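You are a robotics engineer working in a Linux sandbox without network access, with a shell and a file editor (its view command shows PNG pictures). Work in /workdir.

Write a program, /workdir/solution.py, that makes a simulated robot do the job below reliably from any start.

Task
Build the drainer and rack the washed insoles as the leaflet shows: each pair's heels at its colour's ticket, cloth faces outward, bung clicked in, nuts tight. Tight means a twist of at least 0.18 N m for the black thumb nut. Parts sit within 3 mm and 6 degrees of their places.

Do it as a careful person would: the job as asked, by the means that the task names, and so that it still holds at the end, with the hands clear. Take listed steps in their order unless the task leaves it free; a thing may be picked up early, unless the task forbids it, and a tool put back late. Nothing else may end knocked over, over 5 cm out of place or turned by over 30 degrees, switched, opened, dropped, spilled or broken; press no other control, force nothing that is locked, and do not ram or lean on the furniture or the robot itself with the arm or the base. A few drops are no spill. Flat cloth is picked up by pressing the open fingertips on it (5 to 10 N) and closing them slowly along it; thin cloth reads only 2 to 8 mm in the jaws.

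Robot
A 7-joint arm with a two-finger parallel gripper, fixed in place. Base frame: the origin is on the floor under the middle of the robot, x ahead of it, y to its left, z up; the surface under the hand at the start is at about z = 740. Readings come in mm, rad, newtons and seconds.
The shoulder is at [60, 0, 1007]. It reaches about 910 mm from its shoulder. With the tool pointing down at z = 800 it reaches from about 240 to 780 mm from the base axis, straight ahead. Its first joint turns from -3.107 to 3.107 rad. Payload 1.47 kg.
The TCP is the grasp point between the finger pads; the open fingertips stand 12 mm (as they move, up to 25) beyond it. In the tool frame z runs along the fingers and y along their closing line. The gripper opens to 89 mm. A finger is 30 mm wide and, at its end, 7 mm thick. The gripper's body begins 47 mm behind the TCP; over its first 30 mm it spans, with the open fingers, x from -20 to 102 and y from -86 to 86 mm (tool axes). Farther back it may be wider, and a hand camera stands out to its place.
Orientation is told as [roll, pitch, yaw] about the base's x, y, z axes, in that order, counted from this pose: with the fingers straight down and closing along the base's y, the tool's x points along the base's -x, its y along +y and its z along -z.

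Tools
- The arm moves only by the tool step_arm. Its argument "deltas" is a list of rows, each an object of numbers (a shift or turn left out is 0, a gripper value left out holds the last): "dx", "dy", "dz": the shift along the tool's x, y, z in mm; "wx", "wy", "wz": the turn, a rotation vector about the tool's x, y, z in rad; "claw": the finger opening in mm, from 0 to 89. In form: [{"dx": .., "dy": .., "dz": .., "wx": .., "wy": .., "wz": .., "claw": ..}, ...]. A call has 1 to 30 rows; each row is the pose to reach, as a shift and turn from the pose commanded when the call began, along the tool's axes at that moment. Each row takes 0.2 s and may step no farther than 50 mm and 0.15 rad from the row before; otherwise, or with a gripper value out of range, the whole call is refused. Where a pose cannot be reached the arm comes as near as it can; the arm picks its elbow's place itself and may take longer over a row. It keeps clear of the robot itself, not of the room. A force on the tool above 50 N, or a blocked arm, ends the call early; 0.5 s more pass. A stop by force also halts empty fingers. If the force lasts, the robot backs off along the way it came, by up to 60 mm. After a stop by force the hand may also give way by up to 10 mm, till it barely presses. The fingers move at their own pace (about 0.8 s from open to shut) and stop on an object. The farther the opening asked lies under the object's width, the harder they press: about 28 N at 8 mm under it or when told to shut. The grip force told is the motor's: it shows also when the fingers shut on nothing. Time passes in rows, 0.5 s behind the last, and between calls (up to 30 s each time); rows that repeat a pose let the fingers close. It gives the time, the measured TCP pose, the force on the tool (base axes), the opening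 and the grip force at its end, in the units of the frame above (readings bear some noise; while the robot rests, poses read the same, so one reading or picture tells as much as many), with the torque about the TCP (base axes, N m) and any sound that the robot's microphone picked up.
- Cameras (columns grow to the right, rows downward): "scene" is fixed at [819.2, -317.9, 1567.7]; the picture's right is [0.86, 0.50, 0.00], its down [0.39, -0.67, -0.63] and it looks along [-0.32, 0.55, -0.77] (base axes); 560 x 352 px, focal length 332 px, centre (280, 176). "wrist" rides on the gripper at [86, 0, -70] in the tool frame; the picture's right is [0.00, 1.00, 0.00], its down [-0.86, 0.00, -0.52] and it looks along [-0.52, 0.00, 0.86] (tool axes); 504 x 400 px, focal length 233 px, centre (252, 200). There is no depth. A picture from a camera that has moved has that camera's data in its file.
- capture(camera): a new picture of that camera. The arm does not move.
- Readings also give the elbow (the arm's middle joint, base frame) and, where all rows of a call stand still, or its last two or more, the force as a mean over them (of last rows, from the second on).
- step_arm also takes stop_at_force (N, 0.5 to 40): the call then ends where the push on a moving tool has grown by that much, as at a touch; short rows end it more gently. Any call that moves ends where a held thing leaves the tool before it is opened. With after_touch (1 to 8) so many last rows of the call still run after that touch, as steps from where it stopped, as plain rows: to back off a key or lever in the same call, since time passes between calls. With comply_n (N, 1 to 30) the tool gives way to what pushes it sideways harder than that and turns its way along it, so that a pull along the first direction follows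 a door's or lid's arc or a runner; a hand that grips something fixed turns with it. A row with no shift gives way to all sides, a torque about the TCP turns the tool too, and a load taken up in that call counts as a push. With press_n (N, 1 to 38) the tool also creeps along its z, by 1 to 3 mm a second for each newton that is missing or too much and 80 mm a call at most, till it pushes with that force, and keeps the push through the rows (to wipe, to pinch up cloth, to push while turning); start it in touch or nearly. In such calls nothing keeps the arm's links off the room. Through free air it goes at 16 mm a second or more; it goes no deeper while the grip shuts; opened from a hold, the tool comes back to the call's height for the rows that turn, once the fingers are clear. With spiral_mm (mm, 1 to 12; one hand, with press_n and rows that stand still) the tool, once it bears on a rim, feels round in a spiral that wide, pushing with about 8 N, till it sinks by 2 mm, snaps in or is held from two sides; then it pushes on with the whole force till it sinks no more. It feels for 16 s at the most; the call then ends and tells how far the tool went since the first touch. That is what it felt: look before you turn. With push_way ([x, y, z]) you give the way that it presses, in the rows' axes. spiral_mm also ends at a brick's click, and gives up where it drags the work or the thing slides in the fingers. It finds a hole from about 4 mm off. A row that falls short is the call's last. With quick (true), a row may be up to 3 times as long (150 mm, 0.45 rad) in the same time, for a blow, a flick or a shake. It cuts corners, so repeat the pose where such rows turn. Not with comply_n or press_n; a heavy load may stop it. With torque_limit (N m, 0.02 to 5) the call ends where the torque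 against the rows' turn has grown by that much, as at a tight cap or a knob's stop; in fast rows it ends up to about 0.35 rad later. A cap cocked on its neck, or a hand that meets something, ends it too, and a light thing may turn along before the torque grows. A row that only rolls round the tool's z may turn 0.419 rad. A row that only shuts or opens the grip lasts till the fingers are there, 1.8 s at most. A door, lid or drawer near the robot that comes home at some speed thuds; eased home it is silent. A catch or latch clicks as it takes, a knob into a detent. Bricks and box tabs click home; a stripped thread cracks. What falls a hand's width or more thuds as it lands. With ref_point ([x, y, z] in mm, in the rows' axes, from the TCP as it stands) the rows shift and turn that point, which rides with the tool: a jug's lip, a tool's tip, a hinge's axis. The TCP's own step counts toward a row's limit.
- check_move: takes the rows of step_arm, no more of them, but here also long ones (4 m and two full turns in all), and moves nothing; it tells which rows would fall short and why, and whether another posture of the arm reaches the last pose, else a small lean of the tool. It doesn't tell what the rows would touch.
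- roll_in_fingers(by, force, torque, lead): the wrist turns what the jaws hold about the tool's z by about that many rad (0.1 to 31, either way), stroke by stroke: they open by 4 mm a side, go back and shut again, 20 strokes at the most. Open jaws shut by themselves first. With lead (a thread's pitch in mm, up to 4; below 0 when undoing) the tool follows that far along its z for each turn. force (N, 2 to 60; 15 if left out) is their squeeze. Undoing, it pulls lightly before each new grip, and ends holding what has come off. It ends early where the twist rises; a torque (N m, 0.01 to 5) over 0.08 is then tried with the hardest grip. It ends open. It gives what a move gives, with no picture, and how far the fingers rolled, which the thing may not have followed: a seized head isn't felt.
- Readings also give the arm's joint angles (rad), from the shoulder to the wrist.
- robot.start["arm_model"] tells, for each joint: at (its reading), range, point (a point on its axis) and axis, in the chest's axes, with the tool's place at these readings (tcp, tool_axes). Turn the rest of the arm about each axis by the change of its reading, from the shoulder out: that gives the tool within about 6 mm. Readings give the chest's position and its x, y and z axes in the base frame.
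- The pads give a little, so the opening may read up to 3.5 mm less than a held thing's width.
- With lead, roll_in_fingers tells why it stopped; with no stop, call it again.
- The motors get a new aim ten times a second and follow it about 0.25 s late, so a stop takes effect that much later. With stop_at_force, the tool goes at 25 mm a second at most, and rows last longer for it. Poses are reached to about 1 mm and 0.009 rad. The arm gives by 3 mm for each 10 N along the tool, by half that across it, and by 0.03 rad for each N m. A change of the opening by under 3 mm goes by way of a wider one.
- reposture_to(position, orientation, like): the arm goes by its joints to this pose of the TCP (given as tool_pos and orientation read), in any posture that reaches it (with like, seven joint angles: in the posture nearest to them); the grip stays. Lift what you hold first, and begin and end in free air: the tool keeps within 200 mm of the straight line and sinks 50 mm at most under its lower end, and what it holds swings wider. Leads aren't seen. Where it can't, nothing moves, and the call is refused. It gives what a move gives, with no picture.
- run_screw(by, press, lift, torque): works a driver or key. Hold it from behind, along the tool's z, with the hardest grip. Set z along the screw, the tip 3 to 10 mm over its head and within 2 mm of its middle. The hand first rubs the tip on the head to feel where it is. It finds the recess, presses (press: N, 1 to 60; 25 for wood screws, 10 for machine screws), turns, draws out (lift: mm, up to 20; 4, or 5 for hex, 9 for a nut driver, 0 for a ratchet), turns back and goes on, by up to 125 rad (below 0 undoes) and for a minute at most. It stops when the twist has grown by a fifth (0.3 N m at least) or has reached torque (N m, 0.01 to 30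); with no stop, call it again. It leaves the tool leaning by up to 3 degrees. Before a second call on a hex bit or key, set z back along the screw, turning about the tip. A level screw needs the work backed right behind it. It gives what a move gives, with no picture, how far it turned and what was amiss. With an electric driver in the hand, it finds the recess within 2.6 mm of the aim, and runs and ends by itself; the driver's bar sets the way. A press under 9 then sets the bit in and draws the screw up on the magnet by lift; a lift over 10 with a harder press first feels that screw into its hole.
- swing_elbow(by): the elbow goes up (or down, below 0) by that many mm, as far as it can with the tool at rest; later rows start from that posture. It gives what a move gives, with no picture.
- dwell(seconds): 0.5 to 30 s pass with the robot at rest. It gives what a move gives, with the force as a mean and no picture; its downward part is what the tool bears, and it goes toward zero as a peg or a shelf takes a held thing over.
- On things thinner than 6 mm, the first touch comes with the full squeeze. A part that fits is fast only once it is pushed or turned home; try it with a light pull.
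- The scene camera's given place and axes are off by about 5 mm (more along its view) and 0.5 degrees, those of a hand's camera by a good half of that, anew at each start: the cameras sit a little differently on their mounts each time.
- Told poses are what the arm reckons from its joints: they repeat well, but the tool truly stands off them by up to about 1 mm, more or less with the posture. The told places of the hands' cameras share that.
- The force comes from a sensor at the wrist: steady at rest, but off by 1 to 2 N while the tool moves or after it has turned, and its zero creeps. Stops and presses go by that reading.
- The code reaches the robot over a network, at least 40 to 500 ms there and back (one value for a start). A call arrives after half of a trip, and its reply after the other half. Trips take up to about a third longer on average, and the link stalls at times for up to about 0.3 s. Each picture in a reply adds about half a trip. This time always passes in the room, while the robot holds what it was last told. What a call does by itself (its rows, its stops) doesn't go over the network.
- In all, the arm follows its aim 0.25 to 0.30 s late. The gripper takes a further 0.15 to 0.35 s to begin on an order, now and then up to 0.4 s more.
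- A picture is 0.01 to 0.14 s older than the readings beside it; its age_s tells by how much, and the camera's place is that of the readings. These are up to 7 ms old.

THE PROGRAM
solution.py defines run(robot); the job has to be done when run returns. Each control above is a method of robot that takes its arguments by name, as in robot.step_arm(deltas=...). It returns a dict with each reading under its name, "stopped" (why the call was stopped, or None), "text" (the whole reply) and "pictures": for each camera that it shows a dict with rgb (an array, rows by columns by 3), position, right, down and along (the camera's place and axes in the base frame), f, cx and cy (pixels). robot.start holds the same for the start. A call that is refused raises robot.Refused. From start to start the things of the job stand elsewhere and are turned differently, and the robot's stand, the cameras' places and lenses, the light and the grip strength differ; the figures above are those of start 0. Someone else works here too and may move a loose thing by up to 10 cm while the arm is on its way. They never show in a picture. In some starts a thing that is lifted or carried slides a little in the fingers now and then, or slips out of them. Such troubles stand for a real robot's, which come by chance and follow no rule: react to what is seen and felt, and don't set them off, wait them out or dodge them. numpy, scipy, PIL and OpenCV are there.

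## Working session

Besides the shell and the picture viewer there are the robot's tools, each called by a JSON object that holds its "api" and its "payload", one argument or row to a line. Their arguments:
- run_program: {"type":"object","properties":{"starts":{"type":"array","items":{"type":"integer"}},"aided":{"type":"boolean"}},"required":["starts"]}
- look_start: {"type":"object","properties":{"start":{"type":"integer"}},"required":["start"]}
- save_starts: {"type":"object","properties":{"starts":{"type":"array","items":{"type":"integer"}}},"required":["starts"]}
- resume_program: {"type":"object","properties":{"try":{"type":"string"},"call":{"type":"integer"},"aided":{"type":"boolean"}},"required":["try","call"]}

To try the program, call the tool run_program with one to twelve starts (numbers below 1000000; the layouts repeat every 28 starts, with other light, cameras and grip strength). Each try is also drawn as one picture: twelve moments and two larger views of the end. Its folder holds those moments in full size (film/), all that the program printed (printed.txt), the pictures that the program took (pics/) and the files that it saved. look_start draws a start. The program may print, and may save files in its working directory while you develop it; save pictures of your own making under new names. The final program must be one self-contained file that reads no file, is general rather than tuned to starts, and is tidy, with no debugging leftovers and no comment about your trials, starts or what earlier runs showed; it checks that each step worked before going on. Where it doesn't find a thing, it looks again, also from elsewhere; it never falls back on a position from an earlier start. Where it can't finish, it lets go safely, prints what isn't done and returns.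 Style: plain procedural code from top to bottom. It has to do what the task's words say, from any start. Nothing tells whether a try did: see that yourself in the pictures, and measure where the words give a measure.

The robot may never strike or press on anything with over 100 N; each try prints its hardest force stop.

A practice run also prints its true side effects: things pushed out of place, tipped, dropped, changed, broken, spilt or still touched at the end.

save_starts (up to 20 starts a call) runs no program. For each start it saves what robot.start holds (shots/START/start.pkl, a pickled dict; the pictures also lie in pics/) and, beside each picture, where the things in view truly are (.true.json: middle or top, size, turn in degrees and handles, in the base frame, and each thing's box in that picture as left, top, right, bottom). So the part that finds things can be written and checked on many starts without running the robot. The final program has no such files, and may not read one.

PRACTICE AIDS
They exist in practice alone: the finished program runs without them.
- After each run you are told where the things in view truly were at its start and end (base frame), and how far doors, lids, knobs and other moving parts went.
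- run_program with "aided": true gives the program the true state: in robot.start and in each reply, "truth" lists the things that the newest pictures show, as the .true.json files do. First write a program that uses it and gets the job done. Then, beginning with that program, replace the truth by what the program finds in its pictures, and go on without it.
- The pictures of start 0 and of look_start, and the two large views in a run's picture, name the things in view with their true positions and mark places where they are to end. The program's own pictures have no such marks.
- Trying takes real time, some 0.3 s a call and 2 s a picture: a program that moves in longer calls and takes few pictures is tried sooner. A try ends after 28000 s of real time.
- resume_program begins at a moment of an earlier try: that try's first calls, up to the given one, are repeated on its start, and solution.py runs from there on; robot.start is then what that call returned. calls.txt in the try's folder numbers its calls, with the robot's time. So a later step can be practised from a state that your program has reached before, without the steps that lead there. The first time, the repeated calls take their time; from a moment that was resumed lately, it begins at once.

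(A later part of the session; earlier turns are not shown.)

View /workdir/runs/040_start500/film.png

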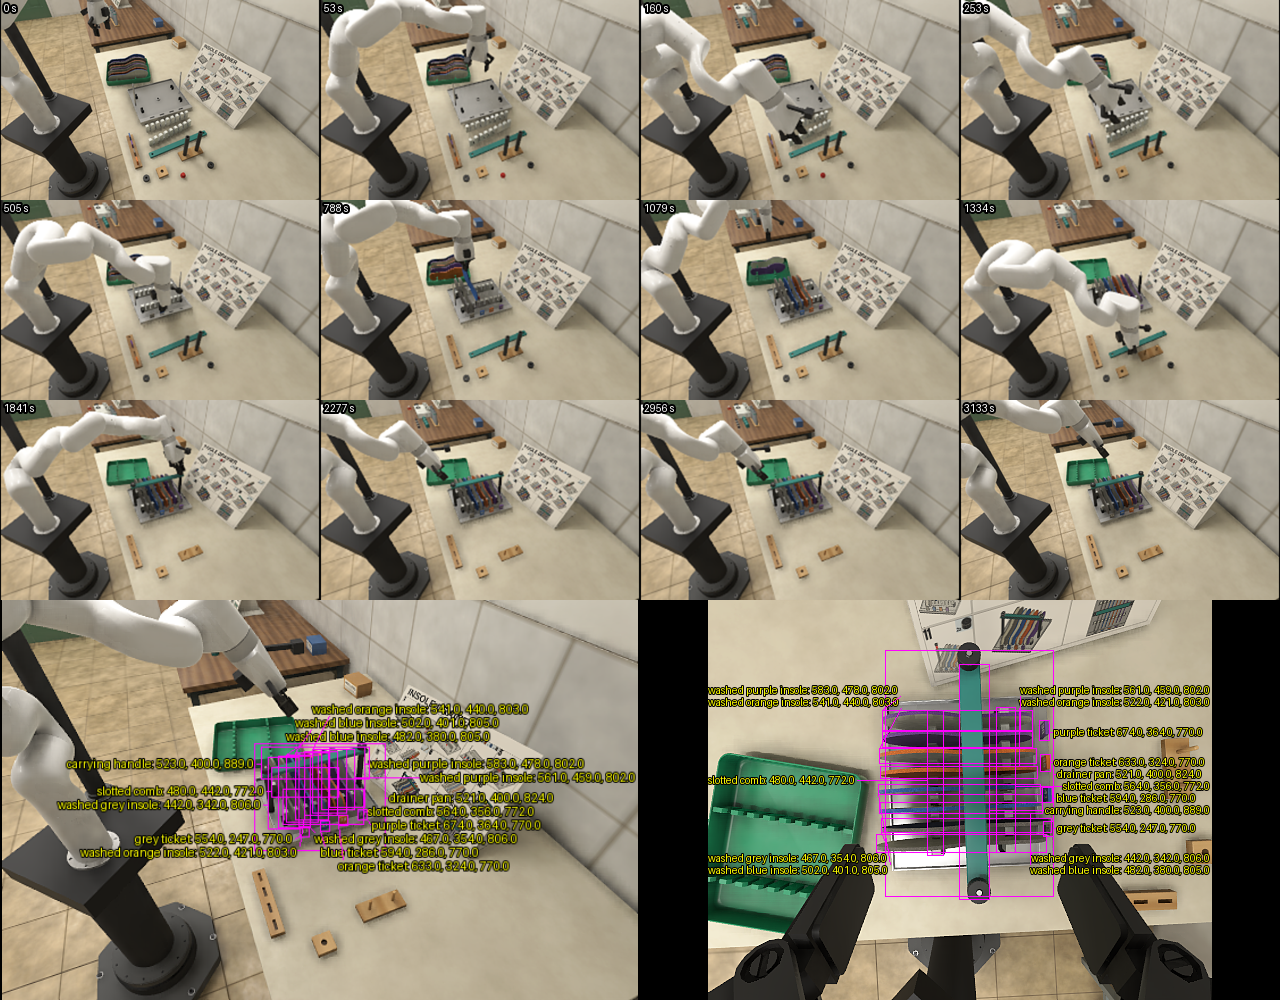

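```bash
cd /workdir && cp -r src src_040 && cat src/i_work.py
```

```text
# ---------------------------------------------------------------- taking and setting parts

def close_look(part, tool, opening):
    """A view of a part from above the pose at which the tool will grip it."""
    stands = [raised(tool, 60 if part['kind'] in HALF_SPAN else 25)]
    if part['kind'] in ('comb', 'handle'):
        # Its place along its length is sure only where both ends show.
        stands = [within_reach(raised(tool @ pose(ahead), up)) for up in (60, 110, 170) for ahead in (0, 25, 50)]
        ends = apply(part['pose'], feet_of(part) * 1.13 + (0, 0, part['points'][:, 2].max()))
        obstacles = obstacles_for(None)
        stands = [stand for stand in stands if visit_cost(stand, opening, obstacles, 0) < np.inf
                  and all(-0.82 < y / z < 0.68 for _, y, z in apply(inv(stand @ STATE['mount']), ends))] + stands[6:7]
    return look_from(stands[0])


def reach_for(part, grip, opening):
    """Bring the open fingers round a part, after a last close look at it."""
    kind, before = part['kind'], part['pose']
    jaws = np.array([[(-15, -opening / 2 - 9, -30), (15, opening / 2 + 9, fingertip(opening))]])
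    clear = next(back for back in itertools.count(10, 2)
                 if gaps(jaws, apply(inv(backed(before @ grip, back)) @ before, part['points']))[0] > 6)
    climb()
    set_claw(opening)
    if on_end(part) or kind == 'nut' and part['base']:
        travel(within_reach(backed(before @ grip, clear)))
    else:
        view = close_look(part, backed(before @ grip, clear), opening)
        score = confirm(part, [view], dict(insole=ACROSS_SLOT, handle=(30, 30, 1, 1e-5, 1e-5, 0.3)).get(kind))
        dev(' seen', score, (inv(before) @ part['pose'])[:3, 3]); dev_draw(view, [part]) #DEV
        if score < SEEN:
            part['base'] = None
            raise RuntimeError('it is not where it was')
        if kind == 'comb':
            count_teeth(part, [view])
        part['pose'] = raised(part['pose'], before[2, 3] - part['pose'][2, 3])
    tool = part['pose'] @ grip
    move(within_reach(backed(tool, clear)))
    touched = feel(tool, 6)
    if norm((STATE['tool'] - tool)[:3, 3]) > (2.5 if touched else 5):
        part['misses'] += (tool,)
        raise RuntimeError('the fingers met something')
    settle(tool, [(0, 0, 15)], 0.6)


def take(part, plan, lift=None):
    """Pick a part up by the planned grip."""
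    grip, width, insole = leaned(plan['grip'], plan['lean'], plan['width']), plan['width'], part['kind'] == 'insole'
    thinnest = width if insole else min(width, size_of(part).min())
    reach_for(part, grip, plan['opening'])
    set_claw(0)
    dev(' gripped', STATE['opening']) #DEV
    if not 0.7 * thinnest < STATE['opening'] < width + 2.5 + 20 * abs(plan['lean']):
        set_claw(plan['opening'])
        part['misses'] += (STATE['aim'],)
        raise RuntimeError('the fingers did not get hold of it')
    lag = inv(part['pose'] @ grip) @ STATE['tool']
    if part['base'] or not insole or 'home' not in part:
        part['home'] = part['pose'], part['base'], (part['base'] or part)['pose']
    part['base'] = None
    STATE.update(held=part, width=thinnest,
                 in_hand=inv(plan['grip'] @ twist(lag[:3, 3] * (1, 0, 1), turn_of(lag) * (0, 1, 0))))
    move(raised(STATE['aim'], lift or FREEING.get(part['kind'], 20)), 12)
    if STATE['opening'] < 0.7 * width:
        raise RuntimeError('it has turned in the fingers')


def feet_of(part):
    return lattice((-1, 1), [0], [0]) * HALF_SPAN.get(part['kind'], 0)


def height_over(target):
    return (STATE['tool'] @ STATE['in_hand'])[2, 3] - target[2, 3]


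def press(force, spiral):
    return follow([STATE['aim']] * 5, press_n=force, spiral_mm=spiral, push_way=(-STATE['aim'][2, :3]).tolist())


def release(part, frame, base):
    part.update(pose=frame, base=base)
    STATE['held'] = None
    set_claw(STATE['opening'] + 10)
    move(within_reach(backed(STATE['aim'], 36)), 13)


def touch_down(part, frame, base):
    tool = frame @ inv(STATE['in_hand'])
    if not feel(raised(tool, 8), 4):
        settle(raised(tool, 8), apply(STATE['in_hand'], feet_of(part)), 0.8)
        feel(raised(STATE['aim'], -22), 3)
    dev(' set down', height_over(frame)) #DEV
    release(part, frame, base)


def set_down(part, frame, base=None):
    travel(raised(frame @ inv(STATE['in_hand']), 80 if base else 25))
    touch_down(part, frame, base)


def put_aside():
    """Let go of what is held where it is safe: an insole where it came from, all else on the bare table."""
    part = STATE['held']
    part['pose'], obstacles = STATE['tool'] @ STATE['in_hand'], obstacles_for(part)
    for spot in free_spots(part, present_rest(part)) if part['kind'] != 'insole' else []:
        if visit_cost(spot @ inv(STATE['in_hand']), STATE['opening'] + 10, obstacles, 25) < 2:
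            set_down(part, spot)
            return
    frame, base, stood = part['home']
    if base:
        locate(base)
        frame = base['pose'] @ inv(stood) @ frame
    set_down(part, frame, base)


def pushes_of(part):
    """Pushes that give a part more room or bring it nearer, best first: a frame with x against each, and how far."""
    obstacles, points, centre, pushes = obstacles_for(part), apply(part['pose'], part['points']), middle_of(part), []
    tall = obstacles[obstacles[:, 2] > STATE['table'] + 120, :2]
    guide, count = (part, 4) if size_of(part).max() > 50 else (first_of('pan'), 12)
    for yaw in yaw_of(guide['pose']) + np.arange(count) * 2 * np.pi / count:
        frame = pose(*centre[:2], points[:, 2].min(), yaw)
        local, near = apply(inv(frame), points), apply(inv(frame), obstacles)
        low, high = local.min(0), local.max(0)
        ahead = near[(near[:, 0] < low[0] + 3) & (near[:, 1] > low[1] + 2) & (near[:, 1] < high[1] - 2), 0]
        waist = np.clip([[low, high]], -35, 35) + [[(0, 0, -9), (0, 0, 999)]]
        for distance in np.arange(20, min(low[0] - ahead.max(initial=-999) - 8, 161), 10):
            goal = apply(frame, (-distance, 0, 0))
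            if inland(goal) > min(inland(centre), 20):
                room = min(gaps(waist, near + (distance, 0, 0))[0], 25)
                room += norm(tall - goal[:2], axis=1).min(initial=85) / 2
                pushes.append((room - max(norm((goal - SHOULDER)[:2]), 680) / 4 - distance / 20, frame, distance))
    return [push[1:] for push in sorted(pushes, key=lambda push: -push[0])]


def pushers_of(part, frame, obstacles, on_top):
    """Poses of the shut hand with its lowest corner behind a part or on its front end, the most upright first."""
    points, tools = apply(inv(frame) @ part['pose'], part['points']), []
    ways = lattice(np.linspace(-0.9, 0.9, 5), np.arange(8) * np.pi / 4, np.arange(-4, 7) * 0.15, np.arange(-2, 3) * 0.3)
    costs = norm(ways * (0.6, 0, 1, 1.5), axis=1) + abs(np.sin(2 * ways[:, 1])) / 3
    for along, heading, pitch, lean in ways[np.argsort(costs)]:
        front = points[np.argmax(points @ (-1, 2 * along, 9))] * (0.7, 0.7, 1)
        tip = front if on_top else (0, along * points[:, 1].max(), 2)
        tool = tool_at(tip, heading, pitch) @ twist(turn=(lean, 0, 0))
        tool = tool @ pose(*np.sign(np.round(tool[2, :2], 2)) * (15, 9), -fingertip(4))
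        while not on_top and gaps(hand_boxes(4), apply(inv(tool), points)).min() < 4:
            tool = pose(2) @ tool
        if crowding(frame @ tool, 4, obstacles) < np.inf and visit_cost(frame @ tool, 4, obstacles, 20) < np.inf:
            tools.append(frame @ tool)
            if len(tools) == 12:
                break
    return tools


def nudge(part):
    """Push a part that no grip can reach along the ground; a flat one may also be drawn along by its top."""
    obstacles, pushers, flat = obstacles_for(part), {}, np.ptp(apply(part['pose'], part['points'])[:, 2]) < 16
    obstacles = obstacles[norm(obstacles - middle_of(part), axis=1) < 400]
    for on_top, (frame, distance) in itertools.product((False, True)[:1 + flat], pushes_of(part)):
        key = on_top, yaw_of(frame)
        if key not in pushers:
            pushers[key] = pushers_of(part, frame, obstacles, on_top)
        for tool in pushers[key]:
            push = pose(*-(distance + 5) * frame[:3, 0])
            if all(visit_cost(step, 4, obstacles, 20) < np.inf for step in line(tool, push @ tool, 15)[::-1]):
                dev(' NUDGE', on_top, push[:2, 3], tool[:3, 2]) #DEV
                climb()
                set_claw(4)
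                travel(backed(tool, 20))
                touched = feel(raised(tool, -4 * on_top), 3)
                if touched and on_top:
                    follow(line(STATE['aim'], push @ STATE['aim'], 5)[:30], press_n=4, push_way=(-tool[2, :3]).tolist())
                else:
                    move(raised(STATE['aim'], 2 * touched))
                    feel(push @ STATE['aim'], 5)
                move(backed(STATE['aim'], 20))
                return
    raise LookupError(f"no way to grip the {part['colour']} {part['kind']} was found")


def slot_spots(slope):
    """Poses for an insole with one end in a free slot of a comb and the other end raised by the slope."""
    pan, spots = first_of('pan'), []
    racked = [(inv(pan['pose']) @ item['pose'])[0, 3] for item in THINGS
              if item['kind'] == 'insole' and item['base'] is pan]
    for x, side, end in lattice(range(-98, 99, 28), (1, -1), (1, -1)):
        if all(abs(x - other) > 14 for other in racked) and (slope or side == -1 == end):
            spots.append(pan['pose'] @ pose(x, 60 * side, FLOOR + 14 + 7 * slope, side * end * np.pi / 2)
                         @ twist(turn=(0, end * slope, 0)) @ pose(7 * side - 65 if end > 0 else 76))
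    return spots


def resting_places(part):
    """Lists of poses at which a part may be set down on the way to its seat, the most upright first."""
    rests = rests_of(part)
    if part['kind'] == 'insole':
        flat = twist((0, 0, 3), (np.pi / 2 * np.sign(part['pose'][2, 1]), 0, 0)) @ pose(z=-40)
        return [slot_spots(slope) for slope in (0, 0.6, 0.8)] + [free_spots(part, flat)]
    if part['kind'] == 'comb':
        # A comb on its side is stood on end, where its faces can be gripped.
        rests[1:1] = [twist((0, 0, 119), (0, np.pi / 2, 0)) @ pose(0, 0, -24, flip) for flip in (0, np.pi)]
    if part['kind'] == 'handle':
        # A handle on its edge is tilted till it will fall flat.
        rests[1:] = [twist((0, 0, 13 * np.sin(1)), (1, 0, 0))]
    return [free_spots(part, rest) for rest in rests]


def shift(part, grips, spots, leans=(0,), dearest=np.inf):
    """Move a part by one of the grips to one of the spots where it has not been yet; tell whether there was a way."""
    spots = [spot for spot in spots
             if all(norm((spot - old)[2, :3]) > 0.3 or norm((spot - old)[:2, 3]) > 50 for old in part['fetched_from'])]
    plan = choose_grip(part, grips, spots, 25, leans, dearest)
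    if plan:
        dev(' FETCH', show(plan['target']), plan['target'][2, 2], (plan['target'] @ plan['grip'])[:3, 2]) #DEV
        take(part, plan)
        set_down(part, plan['target'])
    return bool(plan)


def fetch(part):
    """Bring a part that no grip can take straight to its seat to a better place; tell whether there was a way."""
    if part['kind'] in ROUND and part['pose'][2, 2] < -0.99:
        # Upside down, it may be tipped to any side; another is tried each time.
        place = part['pose'][:3, 3]
        part['pose'] = pose(*place, bearing_of(place) + 0.8 * len(part['fetched_from'])) @ DOWN
    part['fetched_from'] += (part['pose'],)
    leans = sorted(0.07 * np.arange(-5, 6), key=abs)[:11 if part['kind'] == 'comb' else 7]
    grips = grips_of(part) + (fallen_grips(part) if part['pose'][2, 2] < 0.98 else [])
    return any(shift(part, grips, spots, leans, dearest)
               for dearest, spots in itertools.product((5, np.inf), resting_places(part)))


def pluck(part):
    """Lift a small part out of a tight place anyhow and leave it on the bare table; tell whether there was a way."""
    return size_of(part).max() < 50 and shift(part, rough_grips(part), free_spots(part, present_rest(part)))


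def ease_on(target):
    """Lower the handle over the rods one end first, a millimetre at a time, shifting the end that meets its rod."""
    misses, height, unloaded = [0, 0], ENTRY['handle'] + 9, None
    while height > ENTRY['handle'] - 14:
        if max(misses) >= 20:
            return
        x, y = np.add(SHIFTS[misses[0]], (0.4 * np.sin(misses[1]), 0))
        swing = (0, 0.9, -0.9, 0.4, -0.4, 1.8, -1.8, 2.7, -2.7)[misses[1] % 9] / (2 * ROD_X)
        slanted = pose(x - ROD_X, y, height, swing) @ twist(turn=(0, -0.035, 0)) @ pose(ROD_X)
        tool = target @ slanted @ inv(STATE['in_hand'])
        if unloaded is None:
            move(tool)
            note(STATE['robot'].dwell(seconds=1))
            unloaded = STATE['force'], STATE['torque']
        follow([tool])
        force, torque = STATE['force'] - unloaded[0], STATE['torque'] - unloaded[1]
        moment = (torque + np.cross(STATE['tool'][:3, 3] - apply(target, (0, 0, 26)), force) / 1000) @ target[:3, 1]
        end = int(moment < 0)
        load = 0.4 * force[2] + 0.6 * abs(moment) / (ROD_X / 1000)
        dev('  settle ease', height, force[2], moment, load) #DEV
        if load > 0.8 and height + 10 * end > ENTRY['handle'] - 4.5:
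            dev(' miss', end, height, load) #DEV
            misses[end], height = misses[end] + 1, height + 2.5
            follow([raised(tool, 2.5)])
        else:
            height -= 1
    feel(target @ pose(x - ROD_X, y, 11, swing) @ pose(ROD_X) @ inv(STATE['in_hand']), 5)
    feel(raised(STATE['aim'], -15), 5)
    dev(' eased', height_over(target), STATE['force'] - unloaded[0], STATE['torque'] - unloaded[1]) #DEV
    if height_over(target) > 3:
        # It may rest on the step below the rods' threads.
        press(10, 1.5)


def peck(part, target):
    """Lower the held part into its seat; where it meets the rim, lift it and try again a little to the side."""
    kind, heading = part['kind'], pose(yaw=yaw_of(STATE['aim']))
    entry, over = ENTRY[kind], ENTRY[kind] + 9
    for x, y in SHIFTS[:1 if kind == 'insole' else 24]:
        above = pose(*apply(heading, (x, y, over))) @ target @ inv(STATE['in_hand'])
        if not feel(above, 4):
            settle(above, apply(STATE['in_hand'], feet_of(part)), 0.7 if kind in HALF_SPAN else 0.5)
            if not feel(raised(STATE['aim'], entry - 6 - over), 2.5, 1.0):
                feel(raised(STATE['aim'], -entry), 4)
        if kind == 'comb' and 4 < height_over(target) < entry - 4:
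            feel(raised(STATE['aim'], -height_over(target) - 6), 9)
        dev(' felt', height_over(target), x, y) #DEV
        if height_over(target) < max(PLAY[kind], entry - 25):
            return
        over = max(height_over(target), entry) + 4
        move(raised(STATE['aim'], over - height_over(target)), 8)


def put(part, seat):
    """Feel the held part into its seat in the pan and let it go there."""
    pan, kind, entry = first_of('pan'), part['kind'], ENTRY[part['kind']]
    before, above = pan['pose'], raised(seat @ inv(STATE['in_hand']), HOVER[kind] + 16)
    view = look_from(before @ above)
    score = confirm(pan, [view])
    dev(' pan', score, show(pan['pose'])); dev_draw(view, [part, pan]) #DEV
    if score < SEEN:
        locate(pan)
        if shift_since(pan, before) > 15:
            raise RuntimeError('the pan is not where it was')
        confirm(pan, [look_from(pan['pose'] @ above)])
    target, play = pan['pose'] @ seat, PLAY[kind]
    move(raised(target @ inv(STATE['in_hand']), HOVER[kind]))
    if kind == 'handle':
        ease_on(target)
    else:
        peck(part, target)
    dev(' home', height_over(target)) #DEV
    if height_over(target) > play or kind == 'bung' and 'snap' not in press(30, 4)['text']:
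        move(raised(STATE['tool'], entry + 12 - min(height_over(target), entry)), 8)
        raise RuntimeError('it did not go home')
    release(part, target, pan)


def is_seated(part, seat):
    """Look whether a part sits in its place; one that may have an end up is looked at from both sides."""
    pan, kind = first_of('pan'), part['kind']
    slack = dict(insole=IN_SLOT, comb=UNROLLED).get(kind)
    views = [overview(middle_of(part) + side * part['pose'][:3, 1]) for side in ((-130, 130) if slack else [0])]
    confirm(pan, views)
    for _ in range(2):
        score = confirm(part, views, slack)
    offset = inv(pan['pose'] @ seat) @ part['pose']
    dev(' placed', score, offset[:3, 3], apply(offset, feet_of(part))[:, 2]); dev_draw(views[-1], [part, pan]) #DEV
    if score < SEEN:
        part['base'] = None
        return False
    allowed = dict(insole=(1.7, 3), post=(5, 5), handle=(8, 5)).get(kind, 3)
    if np.any(abs(offset[:2, 3]) > allowed) or apply(offset, feet_of(part))[:, 2].max() > 7:
        return False
    part['pose'] = part['pose'] if kind == 'insole' else pan['pose'] @ seat
    return True


def stroke_of(nut):
    """The least pitched grip on a nut that can swing well round its rod, and how far it swings to each side."""
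    obstacles, best = obstacles_for(nut), (None, 0.0)
    down = raised(nut['pose'], min(nut['turned'] / (2 * np.pi) - THREAD, 0))
    for pitch in np.arange(7) * 0.14:
        grip, swing = grip_at(0, 2.5, 0, pitch, 7, 27), 0.0
        while swing < 1.3 and all(visit_cost(down @ pose(yaw=side * (swing + 0.2)) @ grip, 37, obstacles, 25) < np.inf
                                  for side in (-1, 1)):
            swing += 0.1
        best = max(best, (grip, swing), key=lambda entry: entry[1])
        if swing > 0.85:
            break
    if best[1] < 0.3:
        raise RuntimeError('the hand cannot turn round the rod')
    return best


def tighten(nut):
    """Run a nut down its rod stroke by stroke, then turn it in small steps till the wrist feels it tight."""
    nut['pose'] = pose(*nut['pose'][:3, 3], bearing_of(nut['pose'][:3, 3]))
    grip, swing = stroke_of(nut)
    dev(' stroke', np.arcsin(grip[2, 0]), swing) #DEV
    reach_for(nut, grip, 37)
    trim, snug, peak = pose(*(STATE['aim'] - nut['pose'] @ grip)[:3, 3]), False, 0.0
    top, last = raised(nut['pose'], min(nut['turned'] / (2 * np.pi), THREAD)), nut['turned'] + 2 * np.pi * (THREAD + 3)
    while peak < TIGHT:
        angles = np.linspace(swing, -swing, int(2 * swing / (0.04 if snug else 0.14)) + 2)
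        drops = np.minimum((nut['turned'] + swing - angles) / (2 * np.pi), THREAD)
        path = [trim @ raised(top, -drop) @ pose(yaw=angle) @ grip for angle, drop in zip(angles, drops)]
        move_round(path[0], nut['pose'][:3, 3])
        unloaded = twist_about(nut)
        set_claw(0)
        if abs(STATE['opening'] - 27) > 3:
            set_claw(37)
            nut['base'] = nut['base'] if nut['turned'] else None
            raise RuntimeError('the fingers did not get hold of it')
        if snug:
            twists = [] #DEV
            for frame in path[1:]:
                follow([frame])
                peak = max(peak, twist_about(nut) - unloaded)
                twists.append(twist_about(nut) - unloaded) #DEV
                if peak > TIGHT + 0.07:
                    break
            dev(' twists', nut['turned'], np.array(twists)) #DEV
            snug = peak > 0.1
        else:
            snug = bool(follow(path[1:], torque_limit=0.12)['stopped'])
            dev('  settle stroke', nut['turned'], snug, STATE['force'], twist_about(nut) - unloaded) #DEV
        nut['turned'] += abs(turn_of(STATE['tool'] @ inv(path[0]))[2])
        nut['pose'] = raised(top, -min(nut['turned'] / (2 * np.pi), THREAD))
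        set_claw(37)
        if nut['turned'] > last:
            nut.update(pose=rolled(nut, nut['pose'], np.pi), turned=0.0)
            raise RuntimeError('it turns without getting tight, so it will be tried the other way up')
    move(within_reach(raised(STATE['aim'], 30)), 13)
    if nut['turned'] < 2 * np.pi * (THREAD - 3):
        raise RuntimeError('it jams before it is down')


def twist_about(nut):
    lever = (STATE['tool'][:3, 3] - nut['pose'][:3, 3]) / 1000
    return (STATE['torque'] + np.cross(lever, STATE['force']))[2]


def move_round(goal, centre):
    """Go to the goal on an arc round the upright through the centre."""
    turn = turn_of(STATE['aim'] @ inv(goal))[2]
    angles = np.linspace(turn, 0, int(abs(turn) / 0.14) + 2)[1:]
    if follow([pose(*centre, angle) @ pose(*-centre) @ goal for angle in angles])['stopped']:
        raise RuntimeError('the turn back was stopped')


def install(part, seat):
    """Bring a part to its seat, trying again after whatever goes wrong; tell whether it is there."""
    pan, kind, disturbed = first_of('pan'), part['kind'], False
    for _ in range(ATTEMPTS):
        try:
            if STATE['held'] is not None:
                put_aside()
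            if part['base'] is not pan:
                locate(part, disturbed)
            elif kind == 'nut' and part['pose'][2, 2] > 0:
                tighten(part)
                return True
            targets = [pan['pose'] @ seat @ turn for turn in turns_of(part)]
            plan = choose_grip(part, grips_of(part), targets, HOVER[kind])
            if plan is None:
                disturbed = kind == 'insole'  # it sinks into the slots as it is let go
                if not fetch(part):
                    disturbed = True
                    if not pluck(part):
                        nudge(part)
                continue
            place, disturbed = inv(pan['pose']) @ plan['target'], True
            if kind == 'insole' and part['base'] is pan:
                take(part, plan, 8)  # it need only slide along its slots
                touch_down(part, plan['target'], pan)
            else:
                take(part, plan)
                put(part, place)
            # The bung was heard to click in; a nut is judged as it is tightened.
            if kind == 'bung' or kind != 'nut' and is_seated(part, place):
                return True
        except (RuntimeError, STATE['robot'].Refused) as trouble:
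            print(f"Trouble with the {part['colour']} {kind}: {trouble}.")
            dev(' TROUBLE', trouble) #DEV
            disturbed = True
    return False


def steps():
    """The parts with their seats in the pan's frame, in the leaflet's order."""
    def parts(kind, colour=None):
        found = [item for item in THINGS if item['kind'] == kind and colour in (None, item['colour'])]
        return sorted(found, key=lambda item: -item.get('cloth', 0))

    order = [(first_of('bung'), pose(z=9))]
    order += zip(parts('comb'), (pose(0, 60, FLOOR), pose(0, -60, FLOOR)))
    order += [(parts('ticket', colour)[0], pose(x, SLOT_Y, FLOOR + 2)) for colour, x in zip(PAIRS, SLOTS)]
    for colour, x in zip(PAIRS, SLOTS):
        order += zip(parts('insole', colour), [pose(x + side, 15.7, FLOOR + 14, np.pi / 2) for side in (-14, 14)])
    order += zip(parts('post'), (pose(-ROD_X, 0, FLOOR), pose(ROD_X, 0, FLOOR)))
    order += [(first_of('handle'), pose(z=FLOOR + 135))]
    order += zip(parts('nut'), [pose(x, 0, FLOOR + 147 + THREAD) for x in (-ROD_X, ROD_X)])
    return order


def clear_hand():
    """Set down what is still held, open the fingers a little and raise the hand."""
    try:
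        if STATE['held'] is not None:
            put_aside()
        set_claw(STATE['opening'] + 8)
        follow(way_up(STATE['aim'], 130))
    except (RuntimeError, STATE['robot'].Refused) as trouble:
        print(f'The hand could not get clear: {trouble}.')


def run(robot):
    THINGS.clear()
    STATE.update(robot=robot, arm=robot.start['arm_model'], table=740.0, gain=np.ones(3), held=None, fell=False)
    note(robot.start)
    picture, camera = robot.start['pictures']['wrist'], np.eye(4)
    camera[:3] = np.c_[picture['right'], picture['down'], picture['along'], picture['position']]
    STATE.update(aim=STATE['tool'], mount=inv(STATE['tool']) @ twist(camera[:3, 3], turn_of(camera)))
    left = ['the whole job']
    try:
        survey()
        order = steps()
        left = [f"{part['colour']} {part['kind']}" for part, _ in order]
        for part, seat in order:
            dev('STEP', part['colour'], part['kind'], show(part['pose'])) #DEV
            if not install(part, seat):
                break
            left.pop(0)
        # What fell on the rack may have pushed an insole along its slots.
        for part, seat in order if STATE['fell'] and not left else []:
            dev('STEP again', part['kind']) #DEV
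            if part['kind'] == 'insole' and not is_seated(part, seat) and not (part['base'] and install(part, seat)):
                left.append(f"{part['colour']} insole")
    except (LookupError, RuntimeError, robot.Refused) as trouble:
        print(f'Stopped: {trouble}.')
        dev(' STOPPED', trouble) #DEV
    clear_hand()
    print(f"Not done: {', '.join(left)}." if left else 'The drainer is built and the insoles are racked.')
```

```bash
cd /workdir && ls runs/040_start500 && ls runs/040_start500/pics | grep png | wc -l && ls runs/040_start500/pics | head -6 && sed -n 1,5p runs/040_start500/calls.txt | cut -c1-200 && grep -n capture runs/040_start500/calls.txt | awk '{printf "%s %s %s| ", NR, $1, $2}' | cut -c1-3000; cat v1.py; cat dev.py
```

```text
calls.txt
film
film.png
pics
printed.txt
solution.py
290
000_scene.json
000_scene.png
000_wrist.json
000_wrist.png
003_wrist.json
003_wrist.png
1 2.9 s reposture_to
2 4.1 s dwell
3 4.2 s capture
4 5.7 s reposture_to
5 6.9 s dwell
1 3:3 4.2| 2 6:6 7.0| 3 9:9 10.7| 4 12:12 13.6| 5 15:15 17.2| 6 18:18 23.5| 7 21:21 27.1| 8 24:24 30.1| 9 27:27 34.8| 10 30:30 38.8| 11 33:33 43.5| 12 36:36 47.5| 13 40:40 51.6| 14 45:45 58.5| 15 50:50 65.5| 16 55:55 72.6| 17 60:60 94.7| 18 65:65 99.8| 19 70:70 104.5| 20 74:74 110.2| 21 77:77 113.5| 22 80:80 116.4| 23 83:83 119.3| 24 87:87 131.9| 25 92:92 137.7| 26 96:96 142.3| 27 101:101 165.2| 28 108:108 183.7| 29 119:119 202.8| 30 124:124 211.8| 31 134:134 230.3| 32 137:137 233.9| 33 140:140 237.8| 34 144:144 255.2| 35 149:149 261.2| 36 154:154 267.9| 37 160:160 295.9| 38 167:167 311.0| 39 178:178 328.6| 40 181:181 331.6| 41 184:184 335.8| 42 189:189 344.9| 43 199:199 360.6| 44 214:214 382.2| 45 217:217 385.2| 46 220:220 389.4| 47 225:225 397.6| 48 234:234 413.2| 49 245:245 430.2| 50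 248:248 433.3| 51 253:253 441.2| 52 263:263 460.8| 53 266:266 464.4| 54 269:269 467.3| 55 272:272 474.4| 56 275:275 477.3| 57 278:278 480.1| 58 283:283 493.7| 59 290:290 503.6| 60 301:301 520.6| 61 304:304 523.9| 62 309:309 531.3| 63 317:317 546.0| 64 338:338 575.2| 65 341:341 578.6| 66 346:346 586.2| 67 353:353 600.1| 68 364:364 617.9| 69 367:367 622.1| 70 372:372 630.4| 71 379:379 649.8| 72 390:390 670.1| 73 393:393 673.3| 74 396:396 676.8| 75 401:401 684.3| 76 408:408 702.9| 77 420:420 723.4| 78 423:423 726.8| 79 428:428 735.5| 80 442:442 754.9| 81 445:445 758.3| 82 448:448 762.3| 83 453:453 770.5| 84 460:460 789.1| 85 471:471 808.3| 86 474:474 811.7| 87 479:479 820.2| 88 492:492 838.7| 89 495:495 842.1| 90 498:498 845.6| 91 503:503 853.0| 92 513:513 878.9| 93 522:522 892.5| 94 525:525 896.1| 95 530:530 905.1| 96 543:543 924.4| 97 546:546 927.9| 98 549:549 932.1| 99 554:554 941.0| 100 561:561 958.8| 101 572:572 978.9| 102 575:575 982.5| 103 580:580 990.7| 104 593:593 1009.7| 105 596:596 1013.4| 106 599:599 1017.4| 107 604:604 1025.7| 108 611:611 1045.2| 109 622:622 1065.6| 110 625:625 1069.3| 111 628:628 1072.8| 112 633:633 1081.2| 113 642:642 1102.1| 114 657:657 1126.5| 115 660:660 1130.4| 116 663:663 1134.5| 117 668:668 1148.6| 118 676:676 1177.3| 119 687:687 1200.1| 120 690:690 1204.1| 121 693:693 1207.5| 122 698:698 1215.2| 123 709:709 1238.6| 124 725:725 1267.3| 125 728:728 1271.6| 126 733:733 1278.8| 127 740:740 1295.3| 128 752:752 1319.8| 129 755:755 1322.9| 130 760:760 1330.9| 131 769:769 1349.5| 132 804:804 1386.1| 133 807:807 1389.6| 134 812:812 1398.3| 135 819:819 1415.5| 136 911:911 1631.0| 137 916:916 1640.8| 138 923:923 1659.1| 139 1033:1033 1904.8| 140 1036:1036 1908.1| 141 1039:1039 1911.6| 142 1042:1042 1914.9| 143 1047:1047 1923.3| 144 1052:1052 1930.6|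 145 1055:1055 1933.5| 146 1058:1058 1936.5| 147 1062:1062 1947.1| 148 1067:1067 1954.0| 149 1072:1072 1959.1| 150 1078:1078 1978.0| 151 1083:1083 1985.5| 152 1086:1086 1988.4| 153 1089:1089 1992.2| 154 1093:1093 2005.8| 155 1098:1098 2011.0| 156 1103:1103 2016.9| 157 1109:1109 2038.5| 158 1114:1114 2045.8| 159 1117:1117 2049.3| 160 1120:1120 2053.2| 161 1124:1124 2067.3| 162 1129:1129 2072.6| 1
exec(open('h.py').read())
ims=[]
for a in sys.argv[2:]:
    r,ns=a.split(':')
    for n in ns.split(','):
        v=replay(r,int(n));im=np.ascontiguousarray(v['p']['rgb']);cv2.putText(im,f'{r} {n}',(5,15),0,0.5,(255,0,0),1);ims.append(im);print(r,n,show(STATE['tool']))
save('a',grid(ims,int(sys.argv[1])))


import pickle,re,time,traceback
np.set_printoptions(suppress=True,precision=2,linewidth=190)
DEV=dict(log=[],looks=[],calls=0,t=0)
def show(f): return f'{f[0,3]:.1f} {f[1,3]:.1f} {f[2,3]:.1f} {np.degrees(yaw_of(f)):.2f}'
def fmt(a):
    if isinstance(a,(float,np.floating)): return f'{a:.2f}'
    if isinstance(a,(tuple,list)): return '('+' '.join(map(fmt,a))+')'
    return re.sub(r'\s+',' ',str(a)) if isinstance(a,np.ndarray) else str(a)
def dev(*a): DEV['log'].append(f"{DEV['calls']:4d} {len(DEV['looks']):3d} {DEV['t']:4.0f} "+' '.join(map(fmt,a)))
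def dev_note(r):
    DEV['calls']+=1;DEV['t']=r['t']
    extra=[l for l in r['text'].split('\n') if l and not re.match(r'(t|tool_pos|orientation|ft_force|wrist_torque|gripper_width|grasp_force|joint angles|elbow|chest position|chest axes|mean force|joints allow|stops so far)\b.*:',l)]
    if extra or r.get('stopped'): dev('    >',(str(r.get('stopped'))+' | '+' / '.join(l for l in extra if not r.get('stopped') or r['stopped'] not in l)).replace('the force on the tool changed by as much as was asked; the commanded pose now lies on the row\'s line, as far along as the tool got','TOUCH')[:400])
def dev_look():
    DEV['calls']+=1
    DEV['looks'].append(dict({k:STATE.get(k) for k in('tool','opening','mount','table','gain','in_hand','ahead','width','spread')},held=[t is STATE['held'] for t in THINGS],things=[{k:(v if k!='base' else ([i for i,o in enumerate(THINGS) if o is v]+[None])[0]) for k,v in t.items() if k not in('solids','edges','points','home')} for t in THINGS]))
def dev_draw(v,things,k=2):
    im=cv2.resize(np.uint8(np.clip(v['soft'],0,255)),None,fx=k,fy=k,interpolation=cv2.INTER_CUBIC)
    for t in things:
        e=seen_edges(v,t)
        for q,c in zip(project(v,apply(t['pose'],e[0])),e[2]): cv2.circle(im,tuple(np.int32((q+.5)*k)),1,(255,0,0) if norm(c)>105 else (0,0,255),-1)
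    cv2.imwrite(f"o{len(DEV['looks']):03d}.jpg",im[:,:,::-1])
_run=run
def run(robot):
    try: _run(robot)
    except Exception as e: dev('CRASH',traceback.format_exc());print('CRASH',repr(e)[:200])
    finally:
        dev('END cpu',time.process_time());open('log.txt','w').write('\n'.join(DEV['log'])+'\n');pickle.dump(DEV['looks'],open('looks.pkl','wb'))

def dev_carry(path): return path
```

```bash
cd /workdir && cat src/h_track.py
```

```text
# ---------------------------------------------------------------- keeping track of things

def overview(point, heights=(245, 330)):
    """A view from above of what lies round a point, from the first of the heights at which the hand has room."""
    outward, obstacles = (point - SHOULDER) * (1, 1, 0), obstacles_for(STATE['held'])
    pitch = np.clip((norm(outward) - 310) / 300, 0, 0.55)
    if STATE['held'] is None and STATE['opening'] < 80:
        climb()
        set_claw(89)
    for height in heights:
        place = SHOULDER[:2] + max(norm(outward) - 70 * pitch, 240) * unit(outward[:2])
        tool = within_reach(tool_at((*place, STATE['table'] + height), bearing_of(point), pitch))
        if visit_cost(tool, 89, obstacles, 0) < strain(tool) * 2 + 0.1:
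            break
    return look_from(tool if STATE['held'] is None else way_up(tool, hang_of(tool))[-1])


def confirm(item, views, slack=None):
    """Refine the pose of a thing if the views show it there, and tell how well they do."""
    before = item['pose']
    score = fit(item, views, (6, 3, 2), *((slack, before) if slack else ()))
    if score < SEEN:
        set_pose(item, before)
    return score


def shift_since(item, before):
    return norm(apply(item['pose'], item['points']) - apply(before, item['points']), axis=1).max()


def recheck(item, views):
    """Tell whether the views show a free-standing thing, and follow it if it has been moved."""
    before, unmoved = item['pose'], agreement(item, views)
    score, near = confirm(item, views), item['pose']
    if score < 0.45 or item['kind'] in ('comb', 'handle', 'strip'):
        margin = 0.15 if score >= 0.45 and shift_since(item, before) < 3 else 0.02
        if search(item, views, middle_of(item), 130) > 0.15 and agreement(item, views) > max(score + margin, SEEN):
            dev(' MOVED', item['kind'], score, STATE['tried'][0][2:], show(before), show(item['pose'])) #DEV
            score, near = agreement(item, views), item['pose']
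    if item['kind'] != 'leaflet' and before[:3, 0] @ near[:3, 0] < 0:
        near = near @ pose(yaw=np.pi)
    set_pose(item, near)
    # A corner of the pan or the tub may fit a little better elsewhere by chance.
    if shift_since(item, before) < 4 or item['kind'] in HOLLOW and score < unmoved + 0.15:
        set_pose(item, before)
    if score < 0.45: dev(' weak', item['kind'], score) #DEV
    return score > SEEN


def views_round(point, offsets, heights=(245, 330)):
    """Views of a point from places that lie outward and leftward of it by the offsets."""
    return [overview(apply(pose(*point, bearing_of(point)), (*offset, 0)), heights) for offset in offsets]


def places_to_search(centre):
    """The centre, then places all over the table, the nearest first."""
    places = [apply(pose(*SHOULDER[:2], centre[2], bearing), (radius, 0, 0))
              for radius in (380, 600) for bearing in STATE['ahead'] + np.arange(-1.2, 1.2, 200 / radius)]
    places = [place for place in places if inland(place) > -40 and bearing_of(place) < MAST - 0.25]
    return [centre] + sorted(places, key=lambda place: norm(place - centre))


def trace(part):
    """Find a loose part wherever and however it has come to lie; return the views of its surroundings."""
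    before, centre, length, count = part['pose'], middle_of(part), size_of(part).max(), len(THINGS)
    heights, best = (100, 150, 245, 330) if length < 50 else (200, 245, 330), (0, before, [], [])
    try:
        for number, place in enumerate(places_to_search(centre)):
            wide = views_round(place, [(0, 0), (0, -130), (0, 130)])
            part['pose'] = pose(*place - centre) @ before
            if search_freely(part, wide, 140 + length / 3) > 0.4 and inland(middle_of(part)) > -150:
                dev(' trace', place[:2], STATE['tried'][0][3:], middle_of(part)) #DEV
                close = views_round(middle_of(part), [(0, -90), (0, 90), (-70, 0)], heights)
                score = search_freely(part, close + wide[:1], 20 + length / 2)
                dev(' close', STATE['tried'][0][3:], middle_of(part), part['pose'][2, :3]); dev_draw(close[-1], [part]) #DEV
                best = max(best, (score, part['pose'], close, wide), key=lambda entry: entry[0])
                # What looked like the part stands in the list for now, so that it is not found twice.
                THINGS.append(dict(model(part['kind'], part['colour']), pose=part['pose']))
            if best[0] > max(0.8 - 0.07 * number, 0.55):
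                _, part['pose'], close, wide = best
                break
        else:
            raise LookupError(f"the {part['colour']} {part['kind']} was not found again")
    finally:
        del THINGS[count:]
    set_top_end(part, close, before)
    return wide


def find_again(item):
    """Look for a standing thing from both sides of its place, then all over the table."""
    views = views_round(middle_of(item), [(0, -130), (0, 130)])
    if not recheck(item, views):
        seek(item, sweep(STATE['ahead'] + np.linspace(-1.1, 0.9, 6), 500, 290, 0.5))
        views = [overview(middle_of(item))]
        if not recheck(item, views):
            raise RuntimeError(f"the {item['kind']} was not found again")
    return views


def locate(part, disturbed=False):
    """Look whether a part, and what stands near it, is still in its place; find it again if not."""
    holder = part['base'] or part
    before, loose = holder['pose'], holder['kind'] in ENTRY
    if on_end(part) and not disturbed:
        return
    views = [] if loose and (disturbed or part['kind'] == 'bung') else [overview(middle_of(part))]
    if not (views and recheck(holder, views)):
        views = trace(part) if loose else find_again(holder)
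    for item in others_than(holder):
        near = norm((apply(item['pose'], item['points']) - middle_of(part))[:, :2], axis=1).min()
        if item['base'] is None and item is not STATE['held'] and near < 200:
            recheck(item, views)
    if holder['kind'] == 'tub' and shift_since(holder, before) > 1:
        views = look_into(holder)
        for insole in [item for item in THINGS if item['base'] is holder]:
            confirm(insole, views, IN_SLOT)
```

```bash
cd /workdir && cat > v2.py <<'EOF'
import sys,cv2,numpy as np
cols=int(sys.argv[1]);run=sys.argv[2];ims=[]
for n in sys.argv[3].split(','):
    im=cv2.imread(f'runs/{run}/pics/{int(n):03d}_wrist.png');cv2.putText(im,n,(5,18),0,0.6,(0,0,255),2);ims.append(im)
while len(ims)%cols: ims.append(ims[0]*0)
cv2.imwrite('v/a.png',np.vstack([np.hstack(ims[i:i+cols]) for i in range(0,len(ims),cols)]))
EOF
python v2.py 3 040_start500 390,393,442,445,1039,1042,1047,1062,1067
```

```text
[ WARN:0@0.013] global loadsave.cpp:275 findDecoder imread_('runs/040_start500/pics/390_wrist.png'): can't open/read file: check file path/integrity
[ WARN:0@0.013] global loadsave.cpp:275 findDecoder imread_('runs/040_start500/pics/393_wrist.png'): can't open/read file: check file path/integrity
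[ WARN:0@0.013] global loadsave.cpp:275 findDecoder imread_('runs/040_start500/pics/442_wrist.png'): can't open/read file: check file path/integrity
[ WARN:0@0.013] global loadsave.cpp:275 findDecoder imread_('runs/040_start500/pics/445_wrist.png'): can't open/read file: check file path/integrity
[ WARN:0@0.013] global loadsave.cpp:275 findDecoder imread_('runs/040_start500/pics/1039_wrist.png'): can't open/read file: check file path/integrity
[ WARN:0@0.013] global loadsave.cpp:275 findDecoder imread_('runs/040_start500/pics/1042_wrist.png'): can't open/read file: check file path/integrity
[ WARN:0@0.013] global loadsave.cpp:275 findDecoder imread_('runs/040_start500/pics/1047_wrist.png'): can't open/read file: check file path/integrity
[ WARN:0@0.013] global loadsave.cpp:275 findDecoder imread_('runs/040_start500/pics/1062_wrist.png'): can't open/read file: check file path/integrity
[ WARN:0@0.013] global loadsave.cpp:275 findDecoder imread_('runs/040_start500/pics/1067_wrist.png'): can't open/read file: check file path/integrity
Traceback (most recent call last):
  File "/workdir/v2.py", line 6, in <module>
    cv2.imwrite('v/a.png',np.vstack([np.hstack(ims[i:i+cols]) for i in range(0,len(ims),cols)]))
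    ~~~~~~~~~~~^^^^^^^^^^^^^^^^^^^^^^^^^^^^^^^^^^^^^^^^^^^^^^^^^^^^^^^^^^^^^^^^^^^^^^^^^^^^^^^^^
cv2.error: OpenCV(4.12.0) :-1: error: (-5:Bad argument) in function 'imwrite'
> Overload resolution failed:
>  - img data type = object is not supported
>  - Expected Ptr<cv::UMat> for argument 'img'
```

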